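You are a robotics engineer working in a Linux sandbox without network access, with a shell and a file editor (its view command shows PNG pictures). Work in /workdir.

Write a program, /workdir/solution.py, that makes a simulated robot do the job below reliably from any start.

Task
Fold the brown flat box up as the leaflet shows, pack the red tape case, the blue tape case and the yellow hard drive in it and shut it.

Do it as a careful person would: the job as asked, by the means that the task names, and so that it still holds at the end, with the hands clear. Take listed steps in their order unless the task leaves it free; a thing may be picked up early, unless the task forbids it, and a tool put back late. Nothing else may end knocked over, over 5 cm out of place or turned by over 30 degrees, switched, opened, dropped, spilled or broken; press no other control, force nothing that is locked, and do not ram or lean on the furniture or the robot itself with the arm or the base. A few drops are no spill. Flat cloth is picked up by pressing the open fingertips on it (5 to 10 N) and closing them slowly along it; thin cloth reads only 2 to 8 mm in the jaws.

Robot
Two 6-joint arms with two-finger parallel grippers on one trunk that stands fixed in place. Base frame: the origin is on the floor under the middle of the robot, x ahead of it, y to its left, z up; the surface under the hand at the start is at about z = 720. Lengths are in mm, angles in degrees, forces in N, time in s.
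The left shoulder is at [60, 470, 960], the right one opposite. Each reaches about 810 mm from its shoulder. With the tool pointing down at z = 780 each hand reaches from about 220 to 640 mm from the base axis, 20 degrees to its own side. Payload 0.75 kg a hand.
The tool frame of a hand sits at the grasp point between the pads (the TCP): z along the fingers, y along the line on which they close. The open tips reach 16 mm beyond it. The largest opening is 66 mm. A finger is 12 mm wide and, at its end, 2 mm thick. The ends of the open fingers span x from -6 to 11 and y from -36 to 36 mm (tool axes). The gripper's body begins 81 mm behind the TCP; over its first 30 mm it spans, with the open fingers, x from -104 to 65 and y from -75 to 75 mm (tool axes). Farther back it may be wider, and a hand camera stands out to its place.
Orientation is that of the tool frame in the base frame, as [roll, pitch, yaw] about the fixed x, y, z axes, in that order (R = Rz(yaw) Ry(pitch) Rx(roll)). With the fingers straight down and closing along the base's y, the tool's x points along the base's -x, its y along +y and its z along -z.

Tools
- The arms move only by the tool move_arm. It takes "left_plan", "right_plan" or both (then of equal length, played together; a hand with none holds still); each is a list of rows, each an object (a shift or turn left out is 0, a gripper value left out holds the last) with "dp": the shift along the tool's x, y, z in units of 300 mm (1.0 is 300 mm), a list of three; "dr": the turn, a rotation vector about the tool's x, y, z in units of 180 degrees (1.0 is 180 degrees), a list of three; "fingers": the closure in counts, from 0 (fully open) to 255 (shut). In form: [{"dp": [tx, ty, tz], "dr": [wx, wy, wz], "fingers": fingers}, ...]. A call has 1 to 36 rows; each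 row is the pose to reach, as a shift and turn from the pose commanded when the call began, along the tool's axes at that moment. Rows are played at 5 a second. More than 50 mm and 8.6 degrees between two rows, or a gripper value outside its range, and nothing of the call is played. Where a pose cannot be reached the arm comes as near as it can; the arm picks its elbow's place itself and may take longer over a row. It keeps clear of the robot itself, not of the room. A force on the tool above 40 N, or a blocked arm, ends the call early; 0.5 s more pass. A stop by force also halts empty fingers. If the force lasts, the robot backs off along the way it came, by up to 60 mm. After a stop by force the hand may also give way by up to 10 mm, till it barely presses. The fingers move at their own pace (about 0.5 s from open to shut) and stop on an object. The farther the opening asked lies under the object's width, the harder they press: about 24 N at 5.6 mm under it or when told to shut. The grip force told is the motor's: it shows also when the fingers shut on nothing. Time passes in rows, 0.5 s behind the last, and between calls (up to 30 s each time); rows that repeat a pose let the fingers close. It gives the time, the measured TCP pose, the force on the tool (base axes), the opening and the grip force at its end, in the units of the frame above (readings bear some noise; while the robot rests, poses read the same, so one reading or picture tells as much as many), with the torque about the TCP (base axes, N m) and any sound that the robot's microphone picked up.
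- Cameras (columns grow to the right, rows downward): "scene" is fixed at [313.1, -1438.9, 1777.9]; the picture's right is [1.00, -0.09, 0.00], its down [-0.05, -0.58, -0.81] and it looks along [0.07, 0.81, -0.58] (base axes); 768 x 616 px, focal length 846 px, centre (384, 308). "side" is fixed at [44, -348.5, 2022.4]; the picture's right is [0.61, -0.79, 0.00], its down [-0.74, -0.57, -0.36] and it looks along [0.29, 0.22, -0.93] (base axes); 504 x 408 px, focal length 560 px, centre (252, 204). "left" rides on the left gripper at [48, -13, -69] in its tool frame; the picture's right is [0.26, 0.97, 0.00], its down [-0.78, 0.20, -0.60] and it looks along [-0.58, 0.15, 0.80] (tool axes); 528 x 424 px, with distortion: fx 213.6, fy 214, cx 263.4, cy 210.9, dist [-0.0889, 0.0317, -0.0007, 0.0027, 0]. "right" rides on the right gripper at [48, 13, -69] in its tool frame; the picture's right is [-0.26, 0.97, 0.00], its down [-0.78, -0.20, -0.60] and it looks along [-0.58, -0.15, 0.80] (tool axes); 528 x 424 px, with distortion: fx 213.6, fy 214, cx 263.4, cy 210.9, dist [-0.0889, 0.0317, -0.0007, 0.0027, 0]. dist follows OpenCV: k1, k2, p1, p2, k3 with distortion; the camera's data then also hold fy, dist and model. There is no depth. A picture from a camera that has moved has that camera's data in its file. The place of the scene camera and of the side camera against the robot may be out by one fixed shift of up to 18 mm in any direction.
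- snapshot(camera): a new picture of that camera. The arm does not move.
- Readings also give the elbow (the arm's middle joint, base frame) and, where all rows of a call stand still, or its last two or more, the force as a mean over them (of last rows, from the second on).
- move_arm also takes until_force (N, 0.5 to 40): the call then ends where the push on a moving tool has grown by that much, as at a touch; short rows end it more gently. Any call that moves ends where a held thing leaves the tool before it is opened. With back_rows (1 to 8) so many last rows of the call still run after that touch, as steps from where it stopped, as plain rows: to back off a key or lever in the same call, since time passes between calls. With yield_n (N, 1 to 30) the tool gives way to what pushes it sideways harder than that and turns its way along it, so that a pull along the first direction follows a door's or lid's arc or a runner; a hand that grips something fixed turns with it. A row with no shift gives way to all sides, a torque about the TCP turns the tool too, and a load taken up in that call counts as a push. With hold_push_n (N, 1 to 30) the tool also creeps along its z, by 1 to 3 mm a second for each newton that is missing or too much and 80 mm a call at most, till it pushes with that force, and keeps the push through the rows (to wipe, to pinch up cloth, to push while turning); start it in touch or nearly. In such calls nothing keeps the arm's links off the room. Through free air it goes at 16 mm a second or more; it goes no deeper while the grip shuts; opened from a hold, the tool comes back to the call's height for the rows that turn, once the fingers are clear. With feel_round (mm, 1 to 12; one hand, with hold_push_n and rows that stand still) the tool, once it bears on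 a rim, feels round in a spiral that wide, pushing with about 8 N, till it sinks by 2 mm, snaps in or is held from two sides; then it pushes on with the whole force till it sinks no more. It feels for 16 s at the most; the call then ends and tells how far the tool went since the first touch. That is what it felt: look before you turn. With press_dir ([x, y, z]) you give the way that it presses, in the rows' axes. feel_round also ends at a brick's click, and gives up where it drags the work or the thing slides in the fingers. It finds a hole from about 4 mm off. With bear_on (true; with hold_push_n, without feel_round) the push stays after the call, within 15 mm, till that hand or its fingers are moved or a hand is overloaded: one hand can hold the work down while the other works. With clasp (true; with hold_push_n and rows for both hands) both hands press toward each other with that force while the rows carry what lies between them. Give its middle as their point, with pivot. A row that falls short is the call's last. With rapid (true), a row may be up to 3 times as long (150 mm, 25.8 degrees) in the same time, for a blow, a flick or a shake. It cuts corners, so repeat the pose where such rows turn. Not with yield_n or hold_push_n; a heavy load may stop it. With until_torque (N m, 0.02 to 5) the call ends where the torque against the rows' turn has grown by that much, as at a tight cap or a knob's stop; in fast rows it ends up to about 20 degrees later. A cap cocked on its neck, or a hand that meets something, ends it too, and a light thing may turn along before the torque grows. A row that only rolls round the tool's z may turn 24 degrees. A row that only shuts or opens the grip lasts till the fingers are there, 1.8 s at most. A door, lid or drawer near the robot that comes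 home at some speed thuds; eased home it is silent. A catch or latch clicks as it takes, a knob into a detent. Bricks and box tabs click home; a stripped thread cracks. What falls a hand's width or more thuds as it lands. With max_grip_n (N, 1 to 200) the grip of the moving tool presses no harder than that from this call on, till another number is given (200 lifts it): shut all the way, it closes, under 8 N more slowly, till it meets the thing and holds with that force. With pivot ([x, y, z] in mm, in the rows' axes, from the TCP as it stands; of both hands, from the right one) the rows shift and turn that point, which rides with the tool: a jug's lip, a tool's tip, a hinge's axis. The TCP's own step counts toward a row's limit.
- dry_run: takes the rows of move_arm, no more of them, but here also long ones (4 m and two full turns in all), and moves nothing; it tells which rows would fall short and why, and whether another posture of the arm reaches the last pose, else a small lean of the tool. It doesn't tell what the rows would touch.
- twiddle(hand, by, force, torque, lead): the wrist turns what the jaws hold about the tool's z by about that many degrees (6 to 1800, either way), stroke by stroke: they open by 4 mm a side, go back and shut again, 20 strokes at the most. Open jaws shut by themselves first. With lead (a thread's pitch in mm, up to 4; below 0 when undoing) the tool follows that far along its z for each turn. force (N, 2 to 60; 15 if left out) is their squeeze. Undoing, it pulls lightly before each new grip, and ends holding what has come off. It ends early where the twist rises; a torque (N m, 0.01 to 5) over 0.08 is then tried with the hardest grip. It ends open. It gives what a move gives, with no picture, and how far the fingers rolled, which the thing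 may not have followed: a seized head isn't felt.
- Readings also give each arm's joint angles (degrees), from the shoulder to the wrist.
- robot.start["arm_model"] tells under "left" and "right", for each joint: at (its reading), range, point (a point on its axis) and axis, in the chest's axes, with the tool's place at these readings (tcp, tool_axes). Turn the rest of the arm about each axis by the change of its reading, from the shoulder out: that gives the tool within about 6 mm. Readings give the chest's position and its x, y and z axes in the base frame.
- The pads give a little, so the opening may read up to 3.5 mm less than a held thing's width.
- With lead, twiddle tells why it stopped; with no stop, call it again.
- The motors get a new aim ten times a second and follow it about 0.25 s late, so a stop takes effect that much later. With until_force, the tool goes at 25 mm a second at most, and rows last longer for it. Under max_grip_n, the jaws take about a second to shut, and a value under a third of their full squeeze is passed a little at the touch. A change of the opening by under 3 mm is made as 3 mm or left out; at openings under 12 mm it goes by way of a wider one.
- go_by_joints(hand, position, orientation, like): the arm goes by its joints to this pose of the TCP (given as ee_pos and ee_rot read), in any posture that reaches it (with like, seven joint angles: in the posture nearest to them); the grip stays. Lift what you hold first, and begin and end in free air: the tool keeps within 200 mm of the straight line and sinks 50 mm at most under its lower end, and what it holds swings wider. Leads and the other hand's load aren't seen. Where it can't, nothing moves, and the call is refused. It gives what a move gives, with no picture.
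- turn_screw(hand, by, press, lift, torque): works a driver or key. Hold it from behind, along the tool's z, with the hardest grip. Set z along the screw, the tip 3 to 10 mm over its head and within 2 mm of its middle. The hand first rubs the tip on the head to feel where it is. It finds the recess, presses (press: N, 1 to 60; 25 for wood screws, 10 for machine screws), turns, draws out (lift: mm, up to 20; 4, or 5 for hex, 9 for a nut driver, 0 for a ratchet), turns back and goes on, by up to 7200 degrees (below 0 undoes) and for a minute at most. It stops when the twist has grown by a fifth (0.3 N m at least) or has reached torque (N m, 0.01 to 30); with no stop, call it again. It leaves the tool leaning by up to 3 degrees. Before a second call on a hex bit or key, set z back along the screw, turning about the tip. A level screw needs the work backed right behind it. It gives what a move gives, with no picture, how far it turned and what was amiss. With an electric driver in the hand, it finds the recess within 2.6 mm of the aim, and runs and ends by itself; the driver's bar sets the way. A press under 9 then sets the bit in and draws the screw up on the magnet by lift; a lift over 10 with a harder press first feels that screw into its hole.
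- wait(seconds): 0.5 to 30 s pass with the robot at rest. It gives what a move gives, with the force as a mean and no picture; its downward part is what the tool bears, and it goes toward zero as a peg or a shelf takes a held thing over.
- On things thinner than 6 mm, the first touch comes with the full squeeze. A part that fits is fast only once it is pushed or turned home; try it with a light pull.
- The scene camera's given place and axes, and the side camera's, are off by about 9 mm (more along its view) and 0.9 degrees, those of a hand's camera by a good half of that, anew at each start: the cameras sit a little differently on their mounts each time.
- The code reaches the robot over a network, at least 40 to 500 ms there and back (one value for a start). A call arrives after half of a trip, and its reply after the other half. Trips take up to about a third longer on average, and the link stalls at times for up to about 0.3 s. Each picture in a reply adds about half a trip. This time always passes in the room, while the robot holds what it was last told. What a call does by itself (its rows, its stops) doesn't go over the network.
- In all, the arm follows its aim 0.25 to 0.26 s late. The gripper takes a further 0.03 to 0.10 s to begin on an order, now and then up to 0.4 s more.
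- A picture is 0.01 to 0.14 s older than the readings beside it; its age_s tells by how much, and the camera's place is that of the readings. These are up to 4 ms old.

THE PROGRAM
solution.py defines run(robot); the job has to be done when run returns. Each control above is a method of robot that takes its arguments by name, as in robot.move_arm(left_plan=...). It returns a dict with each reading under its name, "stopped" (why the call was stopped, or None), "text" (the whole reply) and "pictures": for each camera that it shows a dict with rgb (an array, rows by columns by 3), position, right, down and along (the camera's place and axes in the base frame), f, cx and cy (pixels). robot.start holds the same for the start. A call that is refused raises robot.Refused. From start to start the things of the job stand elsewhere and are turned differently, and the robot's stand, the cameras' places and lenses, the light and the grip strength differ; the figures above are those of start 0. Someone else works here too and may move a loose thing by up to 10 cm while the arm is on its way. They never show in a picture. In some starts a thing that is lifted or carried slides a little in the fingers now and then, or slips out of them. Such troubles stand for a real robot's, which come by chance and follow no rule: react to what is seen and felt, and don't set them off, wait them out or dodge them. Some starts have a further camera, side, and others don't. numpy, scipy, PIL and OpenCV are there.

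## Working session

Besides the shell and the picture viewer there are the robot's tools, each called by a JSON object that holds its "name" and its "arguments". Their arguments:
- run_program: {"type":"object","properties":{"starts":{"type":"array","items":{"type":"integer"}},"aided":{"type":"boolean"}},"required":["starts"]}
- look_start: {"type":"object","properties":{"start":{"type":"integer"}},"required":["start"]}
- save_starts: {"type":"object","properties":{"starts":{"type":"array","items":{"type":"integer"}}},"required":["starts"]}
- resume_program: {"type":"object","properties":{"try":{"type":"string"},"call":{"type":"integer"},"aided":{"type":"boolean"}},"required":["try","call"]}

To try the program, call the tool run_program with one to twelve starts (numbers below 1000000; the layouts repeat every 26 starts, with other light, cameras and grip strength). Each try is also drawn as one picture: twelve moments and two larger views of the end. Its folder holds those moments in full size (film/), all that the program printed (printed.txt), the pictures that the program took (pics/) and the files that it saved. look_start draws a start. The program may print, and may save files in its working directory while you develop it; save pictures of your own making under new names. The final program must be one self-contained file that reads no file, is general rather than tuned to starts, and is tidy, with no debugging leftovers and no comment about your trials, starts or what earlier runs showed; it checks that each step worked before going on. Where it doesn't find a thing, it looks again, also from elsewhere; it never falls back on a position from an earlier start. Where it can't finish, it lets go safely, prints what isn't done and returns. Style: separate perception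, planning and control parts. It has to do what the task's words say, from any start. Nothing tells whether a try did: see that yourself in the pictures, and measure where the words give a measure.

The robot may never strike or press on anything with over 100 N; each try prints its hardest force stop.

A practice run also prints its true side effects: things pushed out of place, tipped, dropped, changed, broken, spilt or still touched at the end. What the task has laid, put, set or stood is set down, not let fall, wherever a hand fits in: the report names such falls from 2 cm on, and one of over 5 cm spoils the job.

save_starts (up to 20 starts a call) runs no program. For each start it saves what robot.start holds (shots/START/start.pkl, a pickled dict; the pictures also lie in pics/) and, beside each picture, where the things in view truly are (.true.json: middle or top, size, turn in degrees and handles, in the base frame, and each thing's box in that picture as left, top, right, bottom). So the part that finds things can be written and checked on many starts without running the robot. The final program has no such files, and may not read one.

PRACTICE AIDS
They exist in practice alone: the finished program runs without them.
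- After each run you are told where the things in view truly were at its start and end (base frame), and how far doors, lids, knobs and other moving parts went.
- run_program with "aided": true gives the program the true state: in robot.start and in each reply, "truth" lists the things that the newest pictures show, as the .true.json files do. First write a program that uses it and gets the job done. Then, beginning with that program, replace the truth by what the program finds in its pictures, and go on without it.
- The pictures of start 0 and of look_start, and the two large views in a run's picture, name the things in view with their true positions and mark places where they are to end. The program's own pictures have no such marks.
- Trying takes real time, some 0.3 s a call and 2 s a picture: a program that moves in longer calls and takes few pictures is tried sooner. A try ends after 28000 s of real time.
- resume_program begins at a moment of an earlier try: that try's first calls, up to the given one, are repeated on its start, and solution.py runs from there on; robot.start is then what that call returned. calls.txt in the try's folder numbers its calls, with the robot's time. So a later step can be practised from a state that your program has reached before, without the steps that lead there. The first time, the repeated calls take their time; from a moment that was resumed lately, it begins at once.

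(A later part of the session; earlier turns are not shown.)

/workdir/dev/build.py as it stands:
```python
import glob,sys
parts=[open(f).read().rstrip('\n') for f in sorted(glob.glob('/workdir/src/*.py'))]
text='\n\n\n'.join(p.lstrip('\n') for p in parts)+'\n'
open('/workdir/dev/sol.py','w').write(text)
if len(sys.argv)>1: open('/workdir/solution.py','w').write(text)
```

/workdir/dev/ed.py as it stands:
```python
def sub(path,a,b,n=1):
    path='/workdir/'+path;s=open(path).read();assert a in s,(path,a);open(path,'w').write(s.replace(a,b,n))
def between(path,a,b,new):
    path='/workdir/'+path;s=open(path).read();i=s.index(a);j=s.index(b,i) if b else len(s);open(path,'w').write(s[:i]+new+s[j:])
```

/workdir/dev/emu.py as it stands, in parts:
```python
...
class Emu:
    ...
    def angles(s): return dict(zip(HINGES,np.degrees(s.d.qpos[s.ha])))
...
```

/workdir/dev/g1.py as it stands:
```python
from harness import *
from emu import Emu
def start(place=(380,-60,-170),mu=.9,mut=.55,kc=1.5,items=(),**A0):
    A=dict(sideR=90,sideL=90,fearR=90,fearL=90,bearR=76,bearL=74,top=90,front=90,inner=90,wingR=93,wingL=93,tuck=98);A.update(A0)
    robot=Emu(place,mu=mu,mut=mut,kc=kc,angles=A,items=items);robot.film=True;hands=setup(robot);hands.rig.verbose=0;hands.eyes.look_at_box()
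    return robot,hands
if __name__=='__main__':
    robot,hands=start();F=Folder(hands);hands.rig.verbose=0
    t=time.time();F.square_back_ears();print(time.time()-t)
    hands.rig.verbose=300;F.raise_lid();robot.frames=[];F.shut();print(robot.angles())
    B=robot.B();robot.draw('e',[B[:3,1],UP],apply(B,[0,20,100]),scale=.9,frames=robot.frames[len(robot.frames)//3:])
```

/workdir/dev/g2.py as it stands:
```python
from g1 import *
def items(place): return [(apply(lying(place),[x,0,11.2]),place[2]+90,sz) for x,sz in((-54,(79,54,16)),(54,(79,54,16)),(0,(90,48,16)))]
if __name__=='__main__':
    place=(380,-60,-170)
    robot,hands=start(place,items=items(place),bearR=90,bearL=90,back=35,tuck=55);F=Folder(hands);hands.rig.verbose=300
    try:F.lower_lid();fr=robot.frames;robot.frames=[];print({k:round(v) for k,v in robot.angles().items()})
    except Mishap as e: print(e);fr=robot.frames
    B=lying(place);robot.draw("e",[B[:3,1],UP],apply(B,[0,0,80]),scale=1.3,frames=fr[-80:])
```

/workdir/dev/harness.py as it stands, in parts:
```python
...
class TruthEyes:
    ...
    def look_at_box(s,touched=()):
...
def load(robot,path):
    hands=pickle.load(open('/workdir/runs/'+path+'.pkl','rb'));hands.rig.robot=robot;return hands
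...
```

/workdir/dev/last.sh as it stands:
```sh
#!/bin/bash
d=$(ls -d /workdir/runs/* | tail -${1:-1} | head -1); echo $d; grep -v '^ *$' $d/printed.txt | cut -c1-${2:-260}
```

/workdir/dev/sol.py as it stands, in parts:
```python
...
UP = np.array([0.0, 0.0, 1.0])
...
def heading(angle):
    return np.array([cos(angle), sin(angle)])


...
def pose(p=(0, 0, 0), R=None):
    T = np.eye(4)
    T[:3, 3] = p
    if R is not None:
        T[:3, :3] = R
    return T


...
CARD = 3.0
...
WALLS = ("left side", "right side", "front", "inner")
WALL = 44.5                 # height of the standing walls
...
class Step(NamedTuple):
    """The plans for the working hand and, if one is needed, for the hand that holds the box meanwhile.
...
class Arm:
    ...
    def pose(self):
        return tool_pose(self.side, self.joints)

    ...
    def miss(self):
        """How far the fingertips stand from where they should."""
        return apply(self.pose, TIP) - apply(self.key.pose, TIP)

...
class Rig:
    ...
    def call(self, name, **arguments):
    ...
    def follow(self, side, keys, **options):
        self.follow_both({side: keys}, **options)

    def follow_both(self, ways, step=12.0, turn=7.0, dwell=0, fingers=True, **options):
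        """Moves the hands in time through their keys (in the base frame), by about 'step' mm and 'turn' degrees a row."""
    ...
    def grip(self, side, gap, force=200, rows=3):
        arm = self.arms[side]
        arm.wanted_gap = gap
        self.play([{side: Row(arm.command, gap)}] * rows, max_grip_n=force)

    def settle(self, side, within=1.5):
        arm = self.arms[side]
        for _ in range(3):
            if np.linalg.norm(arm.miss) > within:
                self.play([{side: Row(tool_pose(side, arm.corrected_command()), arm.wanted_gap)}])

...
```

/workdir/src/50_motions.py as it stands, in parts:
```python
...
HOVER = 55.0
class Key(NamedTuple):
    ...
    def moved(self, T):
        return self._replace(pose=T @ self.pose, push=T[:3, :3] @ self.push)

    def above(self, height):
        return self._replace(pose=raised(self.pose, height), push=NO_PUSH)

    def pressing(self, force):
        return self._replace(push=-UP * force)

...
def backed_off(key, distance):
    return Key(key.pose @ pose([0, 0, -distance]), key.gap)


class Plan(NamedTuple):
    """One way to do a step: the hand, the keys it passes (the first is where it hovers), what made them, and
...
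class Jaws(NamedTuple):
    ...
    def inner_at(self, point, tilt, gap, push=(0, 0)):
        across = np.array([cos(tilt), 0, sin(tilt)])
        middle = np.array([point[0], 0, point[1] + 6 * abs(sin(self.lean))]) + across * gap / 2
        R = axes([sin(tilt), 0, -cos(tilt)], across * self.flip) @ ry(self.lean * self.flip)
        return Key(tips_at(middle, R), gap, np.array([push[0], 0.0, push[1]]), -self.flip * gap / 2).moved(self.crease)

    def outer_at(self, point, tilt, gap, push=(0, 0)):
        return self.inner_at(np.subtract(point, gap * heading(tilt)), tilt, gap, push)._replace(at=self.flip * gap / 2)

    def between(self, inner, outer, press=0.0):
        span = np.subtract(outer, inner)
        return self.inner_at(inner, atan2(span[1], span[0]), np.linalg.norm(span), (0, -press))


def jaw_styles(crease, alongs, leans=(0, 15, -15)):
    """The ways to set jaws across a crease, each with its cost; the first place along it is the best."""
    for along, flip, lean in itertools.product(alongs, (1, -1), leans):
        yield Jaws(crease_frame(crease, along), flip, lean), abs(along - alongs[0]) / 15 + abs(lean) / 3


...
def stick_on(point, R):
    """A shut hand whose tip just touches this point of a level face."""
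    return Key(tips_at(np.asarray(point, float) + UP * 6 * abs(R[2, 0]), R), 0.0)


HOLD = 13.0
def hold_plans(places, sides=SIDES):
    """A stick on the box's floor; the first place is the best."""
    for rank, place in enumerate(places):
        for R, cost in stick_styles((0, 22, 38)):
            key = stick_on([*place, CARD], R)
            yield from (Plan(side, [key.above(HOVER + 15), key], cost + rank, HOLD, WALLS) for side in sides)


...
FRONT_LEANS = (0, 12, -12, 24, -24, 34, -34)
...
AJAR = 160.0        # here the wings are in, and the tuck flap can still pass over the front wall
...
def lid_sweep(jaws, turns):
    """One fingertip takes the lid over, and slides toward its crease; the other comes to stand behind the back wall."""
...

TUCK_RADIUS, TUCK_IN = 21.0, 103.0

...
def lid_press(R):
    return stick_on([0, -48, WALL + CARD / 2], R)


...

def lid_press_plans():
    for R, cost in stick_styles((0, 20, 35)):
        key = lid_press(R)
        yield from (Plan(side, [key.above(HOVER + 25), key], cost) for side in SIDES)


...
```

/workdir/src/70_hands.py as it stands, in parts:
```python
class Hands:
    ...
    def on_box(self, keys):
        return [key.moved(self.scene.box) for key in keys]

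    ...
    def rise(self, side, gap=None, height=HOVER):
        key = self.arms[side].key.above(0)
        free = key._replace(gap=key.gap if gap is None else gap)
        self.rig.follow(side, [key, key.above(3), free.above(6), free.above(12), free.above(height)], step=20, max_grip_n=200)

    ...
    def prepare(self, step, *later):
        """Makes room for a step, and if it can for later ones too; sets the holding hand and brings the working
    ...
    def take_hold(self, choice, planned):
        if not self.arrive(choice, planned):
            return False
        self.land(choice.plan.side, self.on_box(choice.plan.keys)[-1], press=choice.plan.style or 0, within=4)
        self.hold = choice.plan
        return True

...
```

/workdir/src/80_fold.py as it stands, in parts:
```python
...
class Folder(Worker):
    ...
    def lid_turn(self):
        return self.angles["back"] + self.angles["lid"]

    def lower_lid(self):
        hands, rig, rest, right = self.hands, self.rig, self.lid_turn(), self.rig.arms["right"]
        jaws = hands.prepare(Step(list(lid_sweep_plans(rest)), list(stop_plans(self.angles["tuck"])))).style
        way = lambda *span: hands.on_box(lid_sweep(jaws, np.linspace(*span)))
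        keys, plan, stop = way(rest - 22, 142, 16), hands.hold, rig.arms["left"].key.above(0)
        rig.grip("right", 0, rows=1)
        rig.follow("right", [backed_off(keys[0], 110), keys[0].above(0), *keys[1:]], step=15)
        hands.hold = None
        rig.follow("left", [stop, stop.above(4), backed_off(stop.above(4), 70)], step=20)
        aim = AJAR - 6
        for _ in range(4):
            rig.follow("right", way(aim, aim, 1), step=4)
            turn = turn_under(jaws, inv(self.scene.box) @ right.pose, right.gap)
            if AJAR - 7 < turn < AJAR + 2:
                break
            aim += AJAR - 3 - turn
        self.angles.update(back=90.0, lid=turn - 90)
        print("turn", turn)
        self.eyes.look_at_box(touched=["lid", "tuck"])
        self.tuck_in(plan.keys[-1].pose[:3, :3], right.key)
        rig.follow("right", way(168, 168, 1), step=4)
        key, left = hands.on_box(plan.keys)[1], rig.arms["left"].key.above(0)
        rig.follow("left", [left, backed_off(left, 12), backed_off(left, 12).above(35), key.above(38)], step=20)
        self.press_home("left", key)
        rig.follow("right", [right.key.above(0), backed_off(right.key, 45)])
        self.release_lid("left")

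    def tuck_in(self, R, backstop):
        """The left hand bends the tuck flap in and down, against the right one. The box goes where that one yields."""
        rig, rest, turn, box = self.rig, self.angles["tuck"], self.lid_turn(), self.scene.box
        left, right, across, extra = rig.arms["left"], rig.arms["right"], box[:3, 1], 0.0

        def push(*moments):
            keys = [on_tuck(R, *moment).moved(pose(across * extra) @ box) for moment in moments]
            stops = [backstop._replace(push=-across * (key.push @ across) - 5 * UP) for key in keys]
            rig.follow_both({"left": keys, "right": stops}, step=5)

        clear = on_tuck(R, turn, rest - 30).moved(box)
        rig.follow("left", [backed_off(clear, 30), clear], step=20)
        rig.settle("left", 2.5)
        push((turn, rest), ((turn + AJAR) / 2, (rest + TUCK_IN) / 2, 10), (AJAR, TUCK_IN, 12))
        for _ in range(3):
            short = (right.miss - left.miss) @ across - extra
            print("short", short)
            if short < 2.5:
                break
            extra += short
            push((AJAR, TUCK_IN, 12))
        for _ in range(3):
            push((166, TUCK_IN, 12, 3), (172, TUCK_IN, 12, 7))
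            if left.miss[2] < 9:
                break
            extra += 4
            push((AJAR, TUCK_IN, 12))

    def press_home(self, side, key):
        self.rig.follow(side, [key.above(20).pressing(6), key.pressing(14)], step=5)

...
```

View /workdir/runs/044_start17/film.png

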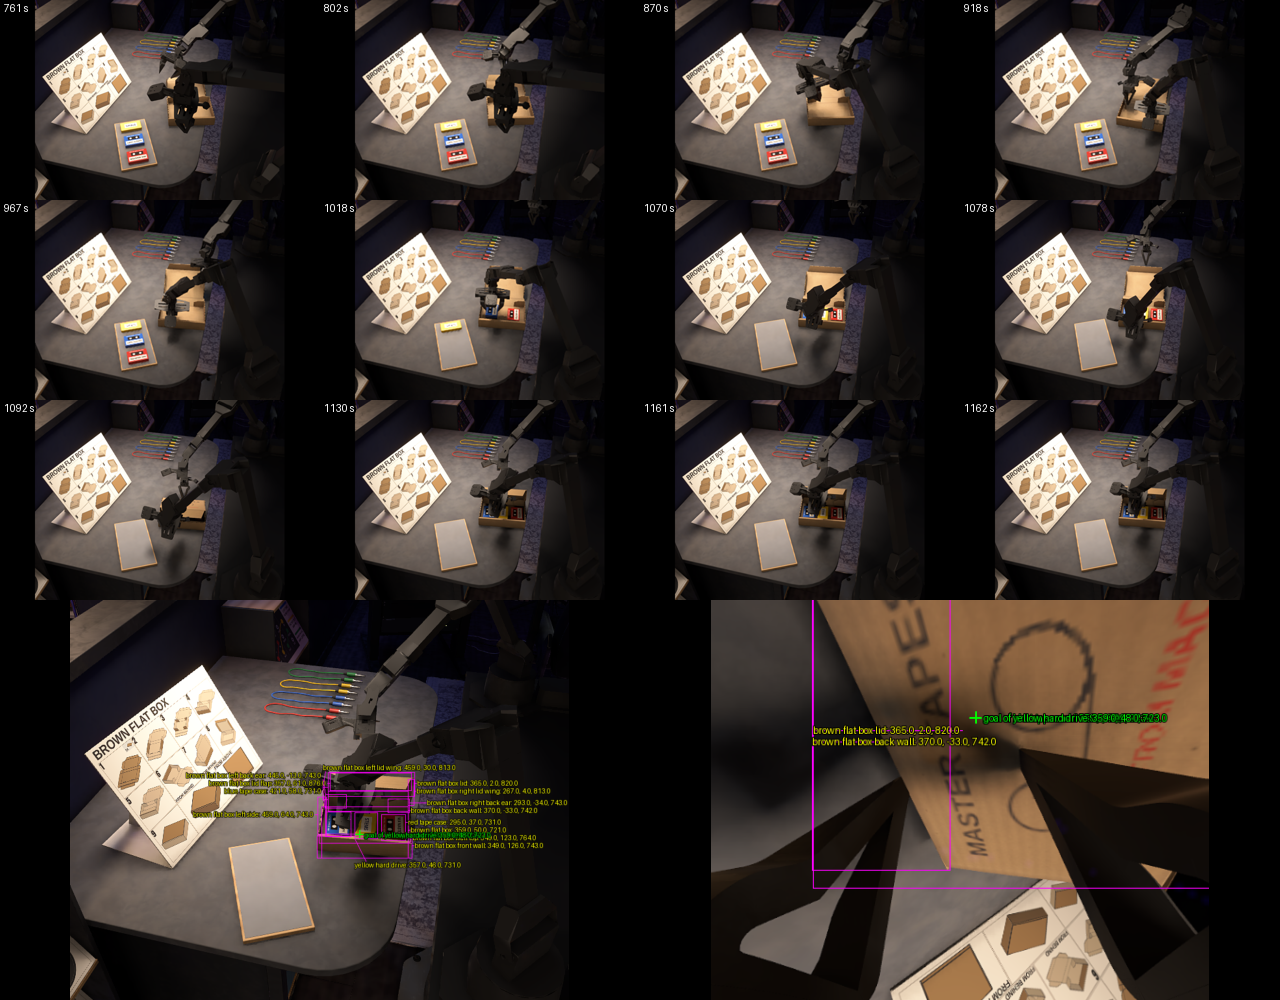

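```bash
cd /workdir/dev
cat > /tmp/p2.py <<'EOF'
from ed import *
between('src/50_motions.py','TUCK_RADIUS, TUCK_IN','def lid_press_plans','''TUCK_TILT, TUCK_RADIUS, TUCK_IN, TUCKED = -40.0, 22.0, 105.0, 170.0


def lid_corner(turn):
    """The tuck flap's crease, seen from the front wall's."""
    return np.array([-153.0, WALL]) + 143 * heading(180 - turn)


def on_tuck(jaws, turn, bend, spare=0.0, push=(0, 0)):
    """Jaws round the lid's corner: the outer tip is on the tuck flap, the inner one on the lid or 'spare' from it."""
    along, normal = 180 - turn - bend, heading(270 - turn)
    point = TUCK_RADIUS * heading(along) + CARD / 2 * heading(along + 90)
    gap = (TUCK_RADIUS + CARD / 2) / -(heading(TUCK_TILT) @ normal) + spare
    return jaws.outer_at(lid_corner(turn) + point, TUCK_TILT, gap, push)._replace(at=0.0)


def on_shut_lid(jaws, turn, gap, press):
    """The inner tip alone bears on the lid's end."""
    point = lid_corner(turn) - 20 * heading(180 - turn) + CARD / 2 * heading(270 - turn)
    return jaws.inner_at(point, -27, gap, (0, -press))


def stop_plans(tuck):
    """A shut hand that bears on the front wall's top, so that the box can neither tip nor slide. It can also tuck
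    the flap in and press the lid home."""
    for jaws, cost in jaw_styles("front", (0,), FRONT_LEANS[:5]):
        key = jaws.inner_at((-2, WALL + CARD / 2), TUCK_TILT, 0)
        keys = [backed_off(key, 70), on_tuck(jaws, AJAR, tuck - 30, 16), on_tuck(jaws, TUCKED, TUCK_IN), on_shut_lid(jaws, 180, 56, 0)]
        yield Plan("left", [key.above(HOVER), *keys, key], cost, jaws)


''')
sub('src/50_motions.py','key = lid_press(R)\n        yield from','key = stick_on([0, -48, WALL + CARD / 2], R)\n        yield from')
sub('src/50_motions.py','cost + rank, HOLD, WALLS)','cost + rank, None, WALLS)')
sub('src/70_hands.py','press=choice.plan.style or 0','press=HOLD')
between('src/80_fold.py','        print("turn", turn)','HOLDS = ','''        print("turn", turn)
        self.eyes.look_at_box(touched=["lid", "tuck"])
        self.tuck_in(plan.style, right.key)

    def tuck_in(self, jaws, backstop):
        """The left hand bends the tuck flap in against the right one, and takes the lid down with it."""
        rig, rest, turn, box = self.rig, self.angles["tuck"], self.lid_turn(), self.scene.box
        left, right, across, extra = rig.arms["left"], rig.arms["right"], box[:3, 1], 0.0

        def push(*keys, **options):
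            keys = [key.moved(pose(across * extra) @ box) for key in keys]
            stops = [backstop._replace(push=-across * max(key.push @ across, 5) - 3 * UP) for key in keys]
            rig.follow_both({"left": keys, "right": stops}, step=5, **options)

        clear = on_tuck(jaws, turn, rest - 30, 16).moved(box)
        rig.grip("left", clear.gap, rows=1)
        rig.follow("left", [backed_off(clear, 30), clear], step=20)
        rig.settle("left", 2.5)
        push(on_tuck(jaws, turn, rest, 16), on_tuck(jaws, turn, (rest + TUCK_IN) / 2, 16, (-9, -3)),
             on_tuck(jaws, AJAR, TUCK_IN, 0, (-11, -3)), dwell=2)
        for _ in range(3):
            short = (right.miss - left.miss) @ across - extra
            print("short", short)
            if short < 2.5:
                break
            extra += short
            push(on_tuck(jaws, AJAR, TUCK_IN, 0, (-11, -3)))
        for _ in range(3):
            push(on_tuck(jaws, TUCKED, TUCK_IN, 0, (-11, -6)))
            if left.miss[2] < 7:
                break
            extra += 4
            push(on_tuck(jaws, AJAR, TUCK_IN, 0, (-11, -3)))
        push(on_shut_lid(jaws, TUCKED, 40, 4), on_shut_lid(jaws, TUCKED, 56, 4), dwell=2)
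        push(on_shut_lid(jaws, 180, 56, 10), on_shut_lid(jaws, 180, 56, 16))
        rig.call("wait", seconds=30)
        rig.follow("right", [right.key.above(0), backed_off(right.key, 45)])
        self.release_lid("left")

    def release_lid(self, side):
        self.hands.rise(side)
        self.angles.update(back=88.0, lid=91.0, tuck=88.0)
        self.eyes.look_at_box(touched=["back", "lid", "tuck"])

    def press_lid(self):
        plan = self.hands.prepare(Step(list(lid_press_plans())))
        key = self.hands.on_box(plan.keys)[-1]
        self.rig.grip(plan.side, 0, rows=1)
        self.rig.follow(plan.side, [key.above(HOVER + 25), key.above(35)], step=20)
        self.rig.follow(plan.side, [key.above(20).pressing(6), key.pressing(14)], step=5)
        self.rig.call("wait", seconds=20)
        self.release_lid(plan.side)


''')
EOF
PYTHONPATH=. python3 /tmp/p2.py; python3 build.py; sed -i 's/items=items(place),/items=items(place),mu=float(sys.argv[1]),/' g2.py; python3 g2.py .45 > /tmp/a.txt & python3 g2.py .9 | cut -c1-150 | tail -n +8; wait;  tail -n +8 /tmp/a.txt | cut -c1-150
```

```text
13 r3 tip [-1 56 53] miss [-1 -2 3] F [1 1 9] gap 55 | box [379, -60] -170.1 li=62
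14 r2 tip [-1 55 50] miss [-1 -1 4] F [2 3 12] gap 55 | box [379, -60] -170.1 ba=90
turn 155.0151572351425
15 look box [379, -60] -170.1 
16 l1 tip [-14 -119 104] miss [-0 0 0] F [0 0 0] gap 42 | box [379, -60] -170.1 
17 l5 tip [0 -59 121] miss [-0 -0 0] F [0 0 0] gap 42 | box [379, -59] -170.1 
18 l12 tip [0 -47 85] miss [-2 2 3] F [-3 -12 5] gap 28 | box [381, -57] -169.9 ba=85 li=74 tu=106
18 r12 tip [1 58 50] miss [-1 -1 4] F [1 11 -3] gap 56 | box [381, -57] -169.9 
short -2.8904322812433096
19 l5 tip [0 -52 55] miss [3 -2 -4] F [2 -12 5] gap 31 | box [378, -58] -168.1 li=85 tu=101
19 r5 tip [0 57 50] miss [-1 -2 4] F [1 12 -2] gap 56 | box [378, -58] -168.1 
20 l6 tip [1 -45 60] miss [0 5 4] F [1 4 4] gap 55 | box [380, -39] -166.8 tu=90
20 r6 tip [8 74 50] miss [-1 -2 4] F [0 0 0] gap 55 | box [380, -39] -166.8 
21 l6 tip [1 -43 58] miss [-12 9 23] F [-8 4 28] gap 54 | box [393, -37] -166.0 to=94 in=86 tu=93 rw=89
21 r6 tip [22 73 50] miss [-1 -2 4] F [0 0 0] gap 55 | box [393, -37] -166.0 
23 r5 tip [46 97 82] miss [-0 -0 0] F [0 0 0] gap 55 | box [400, -35] -158.0 tu=97 rw=92
24 l9 tip [8 -51 91] miss [-4 1 2] F [0 0 0] gap 56 | box [398, -33] -157.7 to=87 in=94 tu=91
25 look box [398, -33] -157.7 
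{'front': 89, 'top': 87, 'inner': 94, 'back': 87, 'lid': 83, 'tuck': 91, 'sideR': 91, 'fearR': 90, 'bearR': 89, 'wingR': 93, 'sideL': 91, 'fearL': 90,
13 r3 tip [0 57 50] miss [0 -2 1] F [-0 0 6] gap 55 | box [379, -60] -170.0 li=64
turn 153.70737828835837
14 look box [379, -60] -170.0 
15 l1 tip [-15 -119 104] miss [-0 0 0] F [0 0 0] gap 42 | box [379, -60] -170.0 
16 l5 tip [-0 -58 124] miss [-0 -0 0] F [0 0 0] gap 42 | box [379, -60] -170.0 
17 l12 tip [-0 -49 83] miss [-1 1 2] F [1 -12 5] gap 27 | box [380, -59] -170.0 ba=85 li=75 tu=100
17 r12 tip [0 58 51] miss [-1 -1 1] F [1 12 -3] gap 56 | box [380, -59] -170.0 
short -2.41756652207479
18 l5 tip [0 -54 56] miss [3 -1 -3] F [3 -11 6] gap 30 | box [378, -60] -168.7 li=85 tu=96
18 r5 tip [-1 57 51] miss [-0 -1 1] F [1 11 -2] gap 56 | box [378, -60] -168.7 
19 l6 tip [-1 -43 59] miss [-0 4 3] F [0 3 4] gap 55 | box [377, -38] -168.4 tu=90
19 r6 tip [4 79 51] miss [0 -2 1] F [0 0 0] gap 55 | box [377, -38] -168.4 
20 l6 tip [-1 -41 56] miss [-4 9 21] F [-0 1 30] gap 54 | box [380, -37] -168.5 to=95 in=86 tu=98
20 r6 tip [7 78 51] miss [0 -2 1] F [0 0 0] gap 55 | box [380, -37] -168.5 
22 r5 tip [36 105 86] miss [-0 -0 0] F [0 0 0] gap 55 | box [394, -33] -161.3 tu=104
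23 l9 tip [6 -50 91] miss [-4 1 2] F [0 0 0] gap 56 | box [393, -35] -161.9 to=87 in=94 tu=90
24 look box [393, -35] -161.9 
{'front': 89, 'top': 87, 'inner': 94, 'back': 87, 'lid': 84, 'tuck': 90, 'sideR': 91, 'fearR': 90, 'bearR': 89, 'wingR': 93, 'sideL': 91, 'fearL': 90,
```

```bash
cd /workdir/dev; python3 - <<'EOF'
from ed import *
sub('src/80_fold.py','-across * max(key.push @ across, 5) - 3 * UP','-across * (key.push @ across) - 3 * UP')
sub('src/80_fold.py','''        push(on_shut_lid(jaws, TUCKED, 40, 4), on_shut_lid(jaws, TUCKED, 56, 4), dwell=2)
        push(on_shut_lid(jaws, 180, 56, 10), on_shut_lid(jaws, 180, 56, 16))''','''        push(on_shut_lid(jaws, TUCKED, 40, 4), on_shut_lid(jaws, TUCKED, 62, 4), dwell=2)
        push(on_shut_lid(jaws, 180, 62, 10), on_shut_lid(jaws, 180, 62, 14))''')
sub('src/50_motions.py','on_shut_lid(jaws, 180, 56, 0)','on_shut_lid(jaws, 180, 62, 0)')
EOF
python3 build.py;python3 g2.py .45 > /tmp/a.txt & python3 g2.py .9 | cut -c1-150 | tail -n 9; wait;  tail -n 9 /tmp/a.txt | cut -c1-150
```

```text
19 r5 tip [-4 57 50] miss [-1 -2 4] F [0 11 -2] gap 56 | box [375, -58] -169.5 
20 l7 tip [-0 -41 61] miss [-0 5 6] F [0 4 5] gap 61 | box [375, -35] -170.5 tu=90
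20 r7 tip [-0 83 46] miss [1 1 0] F [0 0 0] gap 55 | box [375, -35] -170.5 
21 l6 tip [0 -40 59] miss [-12 10 26] F [1 -3 36] gap 60 | box [387, -33] -169.8 to=95 in=86 tu=94
21 r6 tip [13 82 46] miss [1 1 0] F [0 0 0] gap 55 | box [387, -33] -169.8 
23 r5 tip [51 101 82] miss [-0 -0 0] F [0 0 0] gap 55 | box [402, -29] -157.2 tu=101
24 l8 tip [9 -48 90] miss [-4 2 2] F [0 0 0] gap 62 | box [398, -28] -157.4 to=87 in=94 tu=91
25 look box [398, -28] -157.4 
{'front': 89, 'top': 87, 'inner': 94, 'back': 87, 'lid': 83, 'tuck': 91, 'sideR': 91, 'fearR': 90, 'bearR': 89, 'wingR': 93, 'sideL': 91, 'fearL': 90,
18 r5 tip [-1 57 51] miss [-0 -1 1] F [1 11 -2] gap 56 | box [378, -61] -168.8 
19 l7 tip [-1 -41 60] miss [0 4 6] F [0 4 5] gap 61 | box [376, -33] -168.2 tu=90
19 r7 tip [5 86 49] miss [1 1 -1] F [0 0 0] gap 55 | box [376, -33] -168.2 
20 l6 tip [-1 -38 57] miss [-5 10 24] F [-1 1 30] gap 60 | box [381, -32] -168.5 to=95 in=86 tu=98
20 r6 tip [9 86 49] miss [1 1 -1] F [0 0 0] gap 55 | box [381, -32] -168.5 
22 r5 tip [18 111 86] miss [-0 -0 0] F [0 0 0] gap 55 | box [381, -32] -164.0 tu=105
23 l8 tip [1 -46 90] miss [-1 2 2] F [0 0 0] gap 62 | box [381, -32] -164.5 to=87 in=94 tu=90
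24 look box [381, -32] -164.5 
{'front': 89, 'top': 87, 'inner': 94, 'back': 87, 'lid': 84, 'tuck': 90, 'sideR': 91, 'fearR': 90, 'bearR': 89, 'wingR': 93, 'sideL': 91, 'fearL': 90,
```

{"name": "resume_program", "arguments": {"try": "043_start17", "call": 869, "aided": true}}

```text
start 17: the program ran to its end; ended at 1104 s after 28 calls; force stops 1, the hardest at 42 N; side effects: masters flap is still touched; masters roll is still touched; picture: runs/045_start17/film.png
truly, at the start (base frame, mm): brown flat box middle [400.0, -77.0, 721.0], turned -178.0 degrees; red tape case middle [481.0, 347.0, 740.0], turned 28.0 degrees; brown flat box inside top [400.0, -79.0, 723.0], turned -178.0 degrees; blue tape case middle [521.0, 272.0, 740.0], turned 28.0 degrees; yellow hard drive middle [561.0, 197.0, 740.0], turned 28.0 degrees; brown flat box right side middle [277.0, -81.0, 721.0], turned to 0.0 degrees (shut 90.0, open 0.0); brown flat box right front ear middle [274.0, 19.0, 721.0], turned to -0.0 degrees (shut 90.0, open 0.0); brown flat box right back ear middle [280.0, -178.0, 721.0], turned to 0.0 degrees (shut 90.0, open 0.0); brown flat box front wall middle [397.0, 21.0, 721.0], turned to -0.0 degrees (shut 90.0, open 0.0); brown flat box wall top middle [397.0, 46.0, 721.0], turned to -0.0 degrees (shut 90.0, open 0.0); brown flat box back wall middle [403.0, -176.0, 721.0], turned to -0.0 degrees (shut 90.0, open 0.0); brown flat box inner wall middle [396.0, 70.0, 721.0], turned to 0.0 degrees (shut 90.0, open 0.0); brown flat box right lid wing middle [293.0, -275.0, 721.0], turned to 0.0 degrees (shut 90.0, open 0.0); brown flat box lid middle [406.0, -269.0, 721.0], turned to 0.0 degrees (shut 90.0, open 0.0); brown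 flat box left side middle [523.0, -74.0, 721.0], turned to 0.0 degrees (shut 90.0, open 0.0); small work board middle [521.0, 272.0, 726.0], turned 28.0 degrees
truly, at the end (base frame, mm): brown flat box middle [355.0, 87.0, 721.0], turned -170.0 degrees; red tape case middle [292.0, 69.0, 731.0], turned 101.0 degrees; brown flat box inside top [355.0, 85.0, 723.0], turned -170.0 degrees; blue tape case middle [417.0, 95.0, 731.0], turned 101.0 degrees; yellow hard drive middle [353.0, 81.0, 731.0], turned 100.0 degrees; brown flat box lid flap middle [344.0, 148.0, 765.0], turned to 98.2 degrees (shut 90.0, open 0.0); brown flat box back wall middle [369.0, 10.0, 743.0], turned to 86.3 degrees (shut 90.0, open 0.0); brown flat box wall top middle [342.0, 160.0, 764.0], turned to 95.0 degrees (shut 90.0, open 0.0); brown flat box inner wall middle [343.0, 156.0, 743.0], turned to 84.1 degrees (shut 90.0, open 0.0); brown flat box lid middle [356.0, 79.0, 773.0], turned to 86.5 degrees (shut 90.0, open 0.0); brown flat box front wall middle [342.0, 163.0, 743.0], turned to 89.3 degrees (shut 90.0, open 0.0); brown flat box left lid wing middle [451.0, 101.0, 758.0], turned to 91.8 degrees (shut 90.0, open 0.0); brown flat box left side middle [455.0, 105.0, 743.0], turned to 90.4 degrees (shut 90.0, open 0.0); brown flat box right lid wing middle [260.0, 67.0, 758.0], turned to 90.1 degrees (shut 90.0, open 0.0); brown flat box right side middle [255.0, 69.0, 743.0], turned to 90.2 degrees (shut 90.0, open 0.0); small work board middle [521.0, 272.0, 726.0], turned 28.0 degrees
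truly, parts that move: brown flat box right side turns from 90 (shut) to 0 (open) degrees: 0 at the start, 0 to 90.2 on the way, 90.2 at the end; brown flat box right front ear turns from 90 (shut) to 0 (open) degrees: -0 at the start, -0 to -0 on the way, -0 at the end; brown flat box right back ear turns from 90 (shut) to 0 (open) degrees: 0 at the start, 0 to 90.1 on the way, 90.1 at the end; brown flat box front wall turns from 90 (shut) to 0 (open) degrees: -0 at the start, -0 to 89.4 on the way, 89.3 at the end; brown flat box wall top turns from 90 (shut) to 0 (open) degrees: -0 at the start, -0 to 95 on the way, 95 at the end; brown flat box back wall turns from 90 (shut) to 0 (open) degrees: -0 at the start, -0 to 90.6 on the way, 86.3 at the end; brown flat box inner wall turns from 90 (shut) to 0 (open) degrees: 0 at the start, 0 to 97.5 on the way, 84.1 at the end; brown flat box right lid wing turns from 90 (shut) to 0 (open) degrees: 0 at the start, 0 to 90.1 on the way, 90.1 at the end
```

```bash
cd /workdir; dev/last.sh 1 170 | tail -n +8 | head -20
```

```text
886 l7 tip [-15 -117 104] miss [-0 1 -0] F [-3 3 -3] gap 0 | box [358, 60] -172.0 
887 r3 tip [2 58 46] miss [2 -2 -3] F [2 1 6] gap 55 | box [358, 60] -172.0 li=67
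turn 158.49506052947967
891 look box [358, 60] -172.0 
892 l1 tip [-14 -119 104] miss [0 -1 0] F [-2 2 -2] gap 43 | box [358, 60] -172.0 
893 l5 tip [-1 -62 112] miss [-1 0 0] F [4 -2 1] gap 43 | box [358, 60] -172.0 
894 l10 tip [-1 -48 83] miss [-2 3 1] F [3 -8 4] gap 27 | box [359, 60] -172.0 ba=86 li=75 tu=108
894 r10 tip [2 57 49] miss [0 -3 -1] F [1 7 -5] gap 56 | box [359, 60] -172.0 
short -5.918314459274591
895 l5 tip [-1 -50 58] miss [-3 2 -1] F [-1 -4 2] gap 31 | box [360, 60] -172.0 li=85
895 r5 tip [1 57 49] miss [-0 -3 -0] F [2 5 -3] gap 55 | box [360, 60] -172.0 
896 l7 tip [-1 -41 58] miss [-0 4 4] F [-2 6 2] gap 61 | box [355, 87] -170.0 tu=90
896 r7 tip [6 91 43] miss [1 4 -7] F [-1 -1 1] gap 55 | box [355, 87] -170.0 
TEXT 897 stopped in row 6 (left hand): the force on the tool passed its limit at 42 N (the readings are from after the stop); the commanded pose is now the measured one
897 l6 tip [-3 -38 57] miss [-2 9 24] F [2 -1 3] gap 61 | box [355, 87] -170.0 tu=98
897 r6 tip [6 91 42] miss [1 4 -8] F [1 0 1] gap 55 | box [355, 87] -170.0 
Traceback (most recent call last):
  File "/workdir/dev/harness.py", line 74, in run
    try: main(robot)
         ~~~~^^^^^^^
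```

```bash
cd /workdir/dev; python3 - <<'EOF'
from ed import *
between('src/80_fold.py','''        push(on_shut_lid(jaws, TUCKED, 40, 4)''','''        rig.call("wait", seconds=30)''','''        key, home = left.key.above(0), on_shut_lid(jaws).moved(box)
        behind = self.hands.on_box(lid_sweep(sweeping, [TUCKED - 3]))[0]
        rig.follow_both({"left": [key.above(2), backed_off(key.above(2), 34)], "right": [backstop.above(0), behind]})
        rig.grip("left", 0)
        rig.follow("left", [home.above(42), home.above(24)], step=20)
        rig.follow("left", [home.above(12).pressing(6), home.pressing(14)], step=5)
''')
sub('src/80_fold.py','self.tuck_in(plan.style, right.key)','self.tuck_in(plan.style, jaws)')
sub('src/80_fold.py','def tuck_in(self, jaws, backstop)','def tuck_in(self, jaws, sweeping)')
sub('src/80_fold.py','''box[:3, 1], 0.0
''','''box[:3, 1], 0.0
        backstop = right.key
''')
between('src/50_motions.py','def on_shut_lid','def stop_plans','''def on_shut_lid(jaws):
    return jaws.inner_at((-26, WALL + CARD / 2), -30, 0)


''')
sub('src/50_motions.py','on_shut_lid(jaws, 180, 62, 0)','on_shut_lid(jaws)')
sub('src/50_motions.py','22.0, 105.0, 170.0','22.0, 103.0, 169.0')
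EOF
python3 build.py;python3 g2.py .45 > /tmp/a.txt & python3 g2.py .9 | cut -c1-150 | tail -n 12; wait;  tail -n 5 /tmp/a.txt | cut -c1-150
```

```text
short -3.0835194316638472
19 l5 tip [0 -53 56] miss [3 -3 -5] F [1 -11 4] gap 31 | box [378, -58] -168.4 li=85 tu=97
19 r5 tip [0 57 50] miss [-1 -2 4] F [1 11 -2] gap 56 | box [378, -58] -168.4 
20 l5 tip [-8 -73 88] miss [-0 0 0] F [0 0 0] gap 30 | box [380, -59] -168.5 in=93 tu=90
20 r5 tip [6 58 37] miss [3 2 -4] F [1 3 6] gap 55 | box [380, -59] -168.5 
21 l3 tip [-8 -73 88] miss [-0 0 0] F [0 0 0] gap -2 | box [380, -58] -168.6 
22 l3 tip [3 -52 68] miss [3 -3 -4] F [0 0 0] gap -2 | box [380, -58] -168.7 
23 l6 tip [3 -54 43] miss [3 -5 -4] F [0 -3 14] gap -2 | box [380, -59] -168.9 to=92 in=89 li=94 tu=83
25 r5 tip [3 82 77] miss [-0 -0 0] F [0 0 0] gap 55 | box [381, -59] -168.7 
26 l8 tip [1 -51 102] miss [0 0 0] F [0 0 0] gap -2 | box [381, -60] -168.7 ba=88
27 look box [381, -60] -168.7 
{'front': 90, 'top': 90, 'inner': 91, 'back': 88, 'lid': 94, 'tuck': 84, 'sideR': 91, 'fearR': 90, 'bearR': 90, 'wingR': 93, 'sideL': 91, 'fearL': 90,
22 l6 tip [2 -57 43] miss [4 -5 -4] F [0 -5 15] gap -2 | box [379, -61] -169.0 to=92 li=94 tu=83
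24 r5 tip [1 80 77] miss [-0 -0 0] F [0 0 0] gap 55 | box [379, -61] -168.8 
25 l8 tip [-1 -52 102] miss [0 0 0] F [0 0 0] gap -2 | box [379, -61] -168.8 
26 look box [379, -61] -168.8 
{'front': 90, 'top': 90, 'inner': 91, 'back': 88, 'lid': 93, 'tuck': 84, 'sideR': 91, 'fearR': 90, 'bearR': 90, 'wingR': 93, 'sideL': 91, 'fearL': 90,
```

{"name": "resume_program", "arguments": {"try": "043_start17", "call": 869, "aided": true}}

```text
start 17: the program ran to its end; ended at 1173 s after 42 calls; force stops 0; side effects: none; picture: runs/046_start17/film.png
truly, at the start (base frame, mm): brown flat box middle [400.0, -77.0, 721.0], turned -178.0 degrees; red tape case middle [481.0, 347.0, 740.0], turned 28.0 degrees; brown flat box inside top [400.0, -79.0, 723.0], turned -178.0 degrees; blue tape case middle [521.0, 272.0, 740.0], turned 28.0 degrees; yellow hard drive middle [561.0, 197.0, 740.0], turned 28.0 degrees; brown flat box right side middle [277.0, -81.0, 721.0], turned to 0.0 degrees (shut 90.0, open 0.0); brown flat box right front ear middle [274.0, 19.0, 721.0], turned to -0.0 degrees (shut 90.0, open 0.0); brown flat box right back ear middle [280.0, -178.0, 721.0], turned to 0.0 degrees (shut 90.0, open 0.0); brown flat box front wall middle [397.0, 21.0, 721.0], turned to -0.0 degrees (shut 90.0, open 0.0); brown flat box wall top middle [397.0, 46.0, 721.0], turned to -0.0 degrees (shut 90.0, open 0.0); brown flat box back wall middle [403.0, -176.0, 721.0], turned to -0.0 degrees (shut 90.0, open 0.0); brown flat box inner wall middle [396.0, 70.0, 721.0], turned to 0.0 degrees (shut 90.0, open 0.0); brown flat box right lid wing middle [293.0, -275.0, 721.0], turned to 0.0 degrees (shut 90.0, open 0.0); brown flat box lid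 middle [406.0, -269.0, 721.0], turned to 0.0 degrees (shut 90.0, open 0.0); brown flat box left side middle [523.0, -74.0, 721.0], turned to 0.0 degrees (shut 90.0, open 0.0); small work board middle [521.0, 272.0, 726.0], turned 28.0 degrees
truly, at the end (base frame, mm): brown flat box inside top [361.0, 55.0, 723.0], turned -171.0 degrees; brown flat box back wall middle [372.0, -20.0, 743.0], turned to 87.2 degrees (shut 90.0, open 0.0); brown flat box wall top middle [350.0, 129.0, 765.0], turned to 84.2 degrees (shut 90.0, open 0.0); brown flat box lid middle [362.0, 50.0, 761.0], turned to 95.4 degrees (shut 90.0, open 0.0); brown flat box inner wall middle [350.0, 126.0, 744.0], turned to 94.9 degrees (shut 90.0, open 0.0); brown flat box front wall middle [349.0, 133.0, 743.0], turned to 89.3 degrees (shut 90.0, open 0.0); brown flat box lid flap middle [351.0, 121.0, 741.0], turned to 84.1 degrees (shut 90.0, open 0.0); brown flat box right lid wing middle [265.0, 37.0, 745.0], turned to 90.1 degrees (shut 90.0, open 0.0); brown flat box left side middle [461.0, 72.0, 743.0], turned to 90.4 degrees (shut 90.0, open 0.0); brown flat box right side middle [260.0, 42.0, 743.0], turned to 90.1 degrees (shut 90.0, open 0.0); small work board middle [521.0, 272.0, 726.0], turned 28.0 degrees; red synthesiser plug middle [541.0, -414.0, 727.0], turned -90.0 degrees; box leaflet middle [803.0, 52.0, 853.0], turned -99.0 degrees
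truly, parts that move: brown flat box right side turns from 90 (shut) to 0 (open) degrees: 0 at the start, 0 to 90.2 on the way, 90.1 at the end; brown flat box right front ear turns from 90 (shut) to 0 (open) degrees: -0 at the start, -0 to -0 on the way, -0 at the end; brown flat box right back ear turns from 90 (shut) to 0 (open) degrees: 0 at the start, 0 to 90.1 on the way, 90.1 at the end; brown flat box front wall turns from 90 (shut) to 0 (open) degrees: -0 at the start, -0 to 89.4 on the way, 89.3 at the end; brown flat box wall top turns from 90 (shut) to 0 (open) degrees: -0 at the start, -0 to 84.2 on the way, 84.2 at the end; brown flat box back wall turns from 90 (shut) to 0 (open) degrees: -0 at the start, -0 to 90.6 on the way, 87.2 at the end; brown flat box inner wall turns from 90 (shut) to 0 (open) degrees: 0 at the start, 0 to 97.5 on the way, 94.9 at the end; brown flat box right lid wing turns from 90 (shut) to 0 (open) degrees: 0 at the start, 0 to 90.1 on the way, 90.1 at the end
```

```bash
cd /workdir; dev/last.sh 1 270 | tail -n +12 | head -24
```

```text
892 l1 tip [2 -120 103] miss [0 -1 -1] F [-2 2 -3] gap 43 | box [358, 59] -172.0 
893 l5 tip [-0 -61 111] miss [-0 0 0] F [2 -2 1] gap 43 | box [358, 59] -172.0 
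894 l10 tip [-2 -47 84] miss [-3 4 3] F [2 -8 4] gap 27 | box [359, 59] -172.0 ba=86 li=72 tu=106
894 r10 tip [1 56 49] miss [0 -3 -1] F [2 7 -4] gap 56 | box [359, 59] -172.0 
short -6.94437192946853
895 l5 tip [-2 -49 59] miss [-0 2 -1] F [-1 -3 3] gap 31 | box [358, 60] -171.0 li=83
895 r5 tip [1 57 49] miss [0 -3 -0] F [2 4 -3] gap 55 | box [358, 60] -171.0 
896 l5 tip [-1 -76 87] miss [-1 0 -1] F [-3 4 -2] gap 29 | box [359, 58] -172.0 li=88 tu=90
896 r5 tip [3 57 34] miss [2 3 -7] F [3 5 5] gap 55 | box [359, 58] -172.0 
897 l3 tip [0 -77 87] miss [1 -1 -1] F [-2 2 -3] gap 0 | box [359, 58] -172.0 
898 l3 tip [2 -55 68] miss [2 -3 -2] F [1 -2 2] gap 0 | box [359, 58] -172.0 
899 l6 tip [5 -58 40] miss [5 -6 -6] F [2 -7 17] gap 0 | box [359, 58] -171.0 in=95 li=96 tu=84
901 r5 tip [3 80 76] miss [-0 0 -2] F [-3 -3 -2] gap 55 | box [360, 57] -171.0 
902 l8 tip [2 -53 100] miss [1 0 -1] F [1 -1 -3] gap 0 | box [361, 57] -171.0 
906 look box [361, 57] -171.0 
{'front': 89.3, 'top': 84.2, 'inner': 94.9, 'back': 87.2, 'lid': 95.4, 'tuck': 84.1, 'right side': 90.1, 'right front ear': 89.6, 'right back ear': 90.1, 'right wing': 90.1, 'left side': 90.4, 'left front ear': 89.6, 'left back ear': 90.3, 'left wing': 92.3}
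911 look box [361, 57] -171.0 
{'front': 89.3, 'top': 84.2, 'inner': 94.9, 'back': 87.2, 'lid': 95.4, 'tuck': 84.1, 'right side': 90.1, 'right front ear': 89.6, 'right back ear': 90.1, 'right wing': 90.1, 'left side': 90.4, 'left front ear': 89.6, 'left back ear': 90.3, 'left wing': 92.3}
saved shut at call 911 t 1172.2
```

View /workdir/runs/046_start17/film.png

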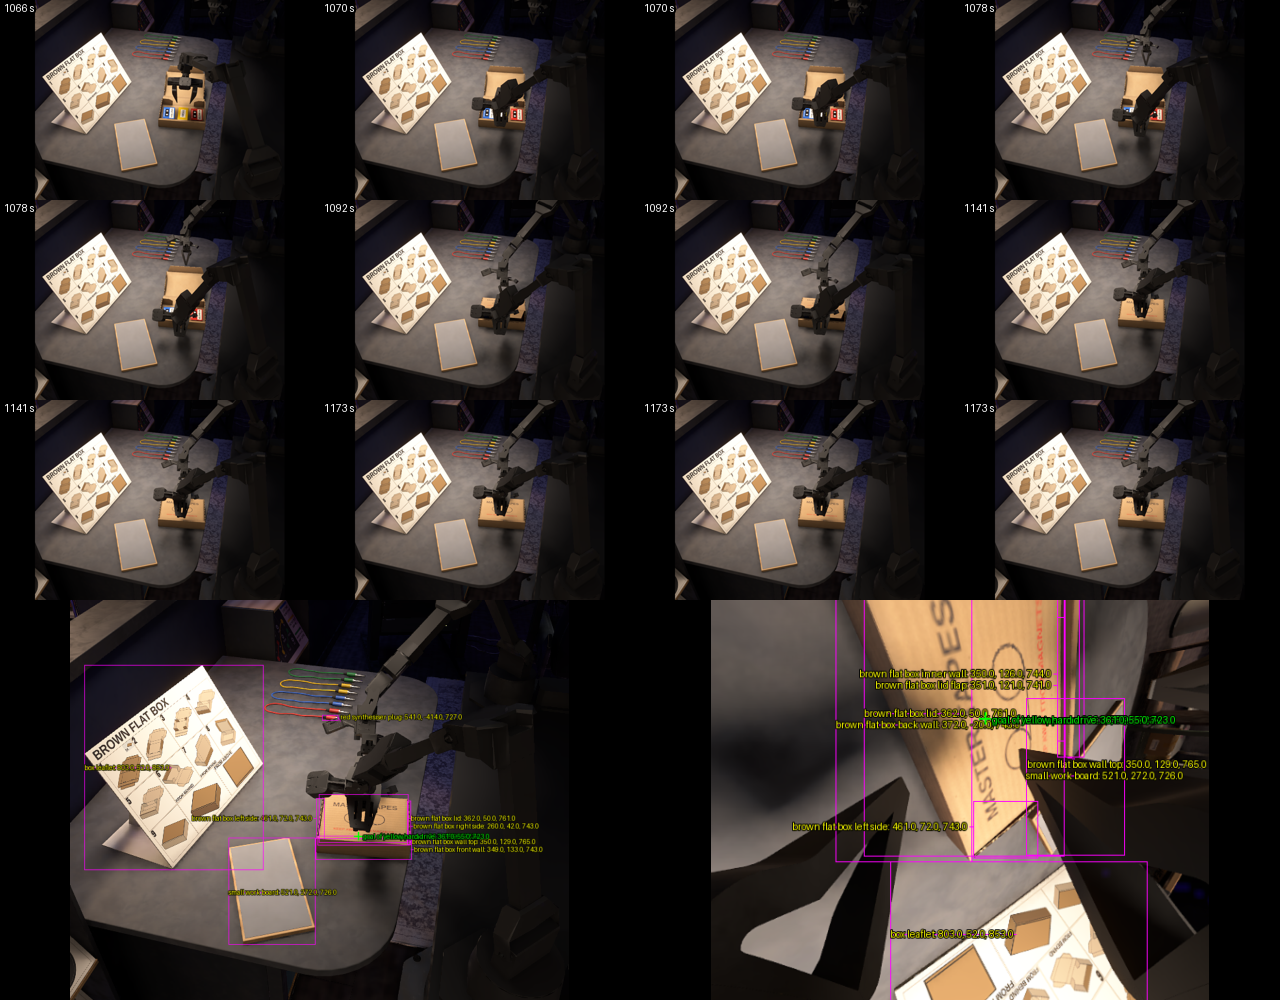

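```bash
cd /workdir
cat > dev/v1.py <<'EOF'
import pickle,cv2,numpy as np,sys
rows=[]
for s in map(int,sys.argv[1:]):
    d=pickle.load(open(f'/workdir/shots/{s}/start.pkl','rb'))['pictures']
    rows.append(np.hstack([cv2.resize(d[k]['rgb'],(400,320),interpolation=cv2.INTER_AREA) for k in('scene','left','right')]))
cv2.imwrite('/workdir/viz/m.png',np.vstack(rows)[...,::-1])
EOF
python3 dev/v1.py 4 9 13 19; ls shots | tr '\n' ' '; python3 - <<'EOF'
import json,glob,pickle
names=set()
for f in glob.glob('/workdir/shots/*/pics/*.true.json'):
    for t in json.load(open(f))['things']: names.add(t['name'])
print(names)
d=pickle.load(open('/workdir/shots/4/start.pkl','rb'));print({k:v for k,v in d['pictures']['left'].items() if k!='rgb'})
print([s for s in range(26) if 'side' not in pickle.load(open(f'/workdir/shots/{s}/start.pkl','rb'))['pictures']])
EOF
```

```text
0 1 10 11 12 13 14 15 16 17 18 19 2 20 21 22 23 24 25 3 4 5 6 7 8 9 {'brown flat box left front ear', 'brown flat box left lid wing', 'small work board', 'brown flat box inner wall', 'red tape case', 'brown flat box right back ear', 'brown flat box right side', 'brown flat box front wall', 'brown flat box inside', 'brown flat box right front ear', 'brown flat box left back ear', 'brown flat box lid', 'blue tape case', 'brown flat box left side', 'brown flat box wall top', 'brown flat box', 'brown flat box right lid wing', 'yellow hard drive', 'brown flat box back wall'}
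{'position': array([ 361.8,   77.9, 1020. ]), 'right': array([-0.2559,  0.9665,  0.0152]), 'down': array([0.7808, 0.1974, 0.5928]), 'along': array([ 0.57  ,  0.1636, -0.8052]), 'f': 213.6, 'cx': 263.4, 'cy': 210.9, 'fy': 214.0, 'dist': array([-0.0889,  0.0317, -0.0007,  0.0027,  0.    ]), 'model': 'radial', 'age_s': 0.046}
[]
```

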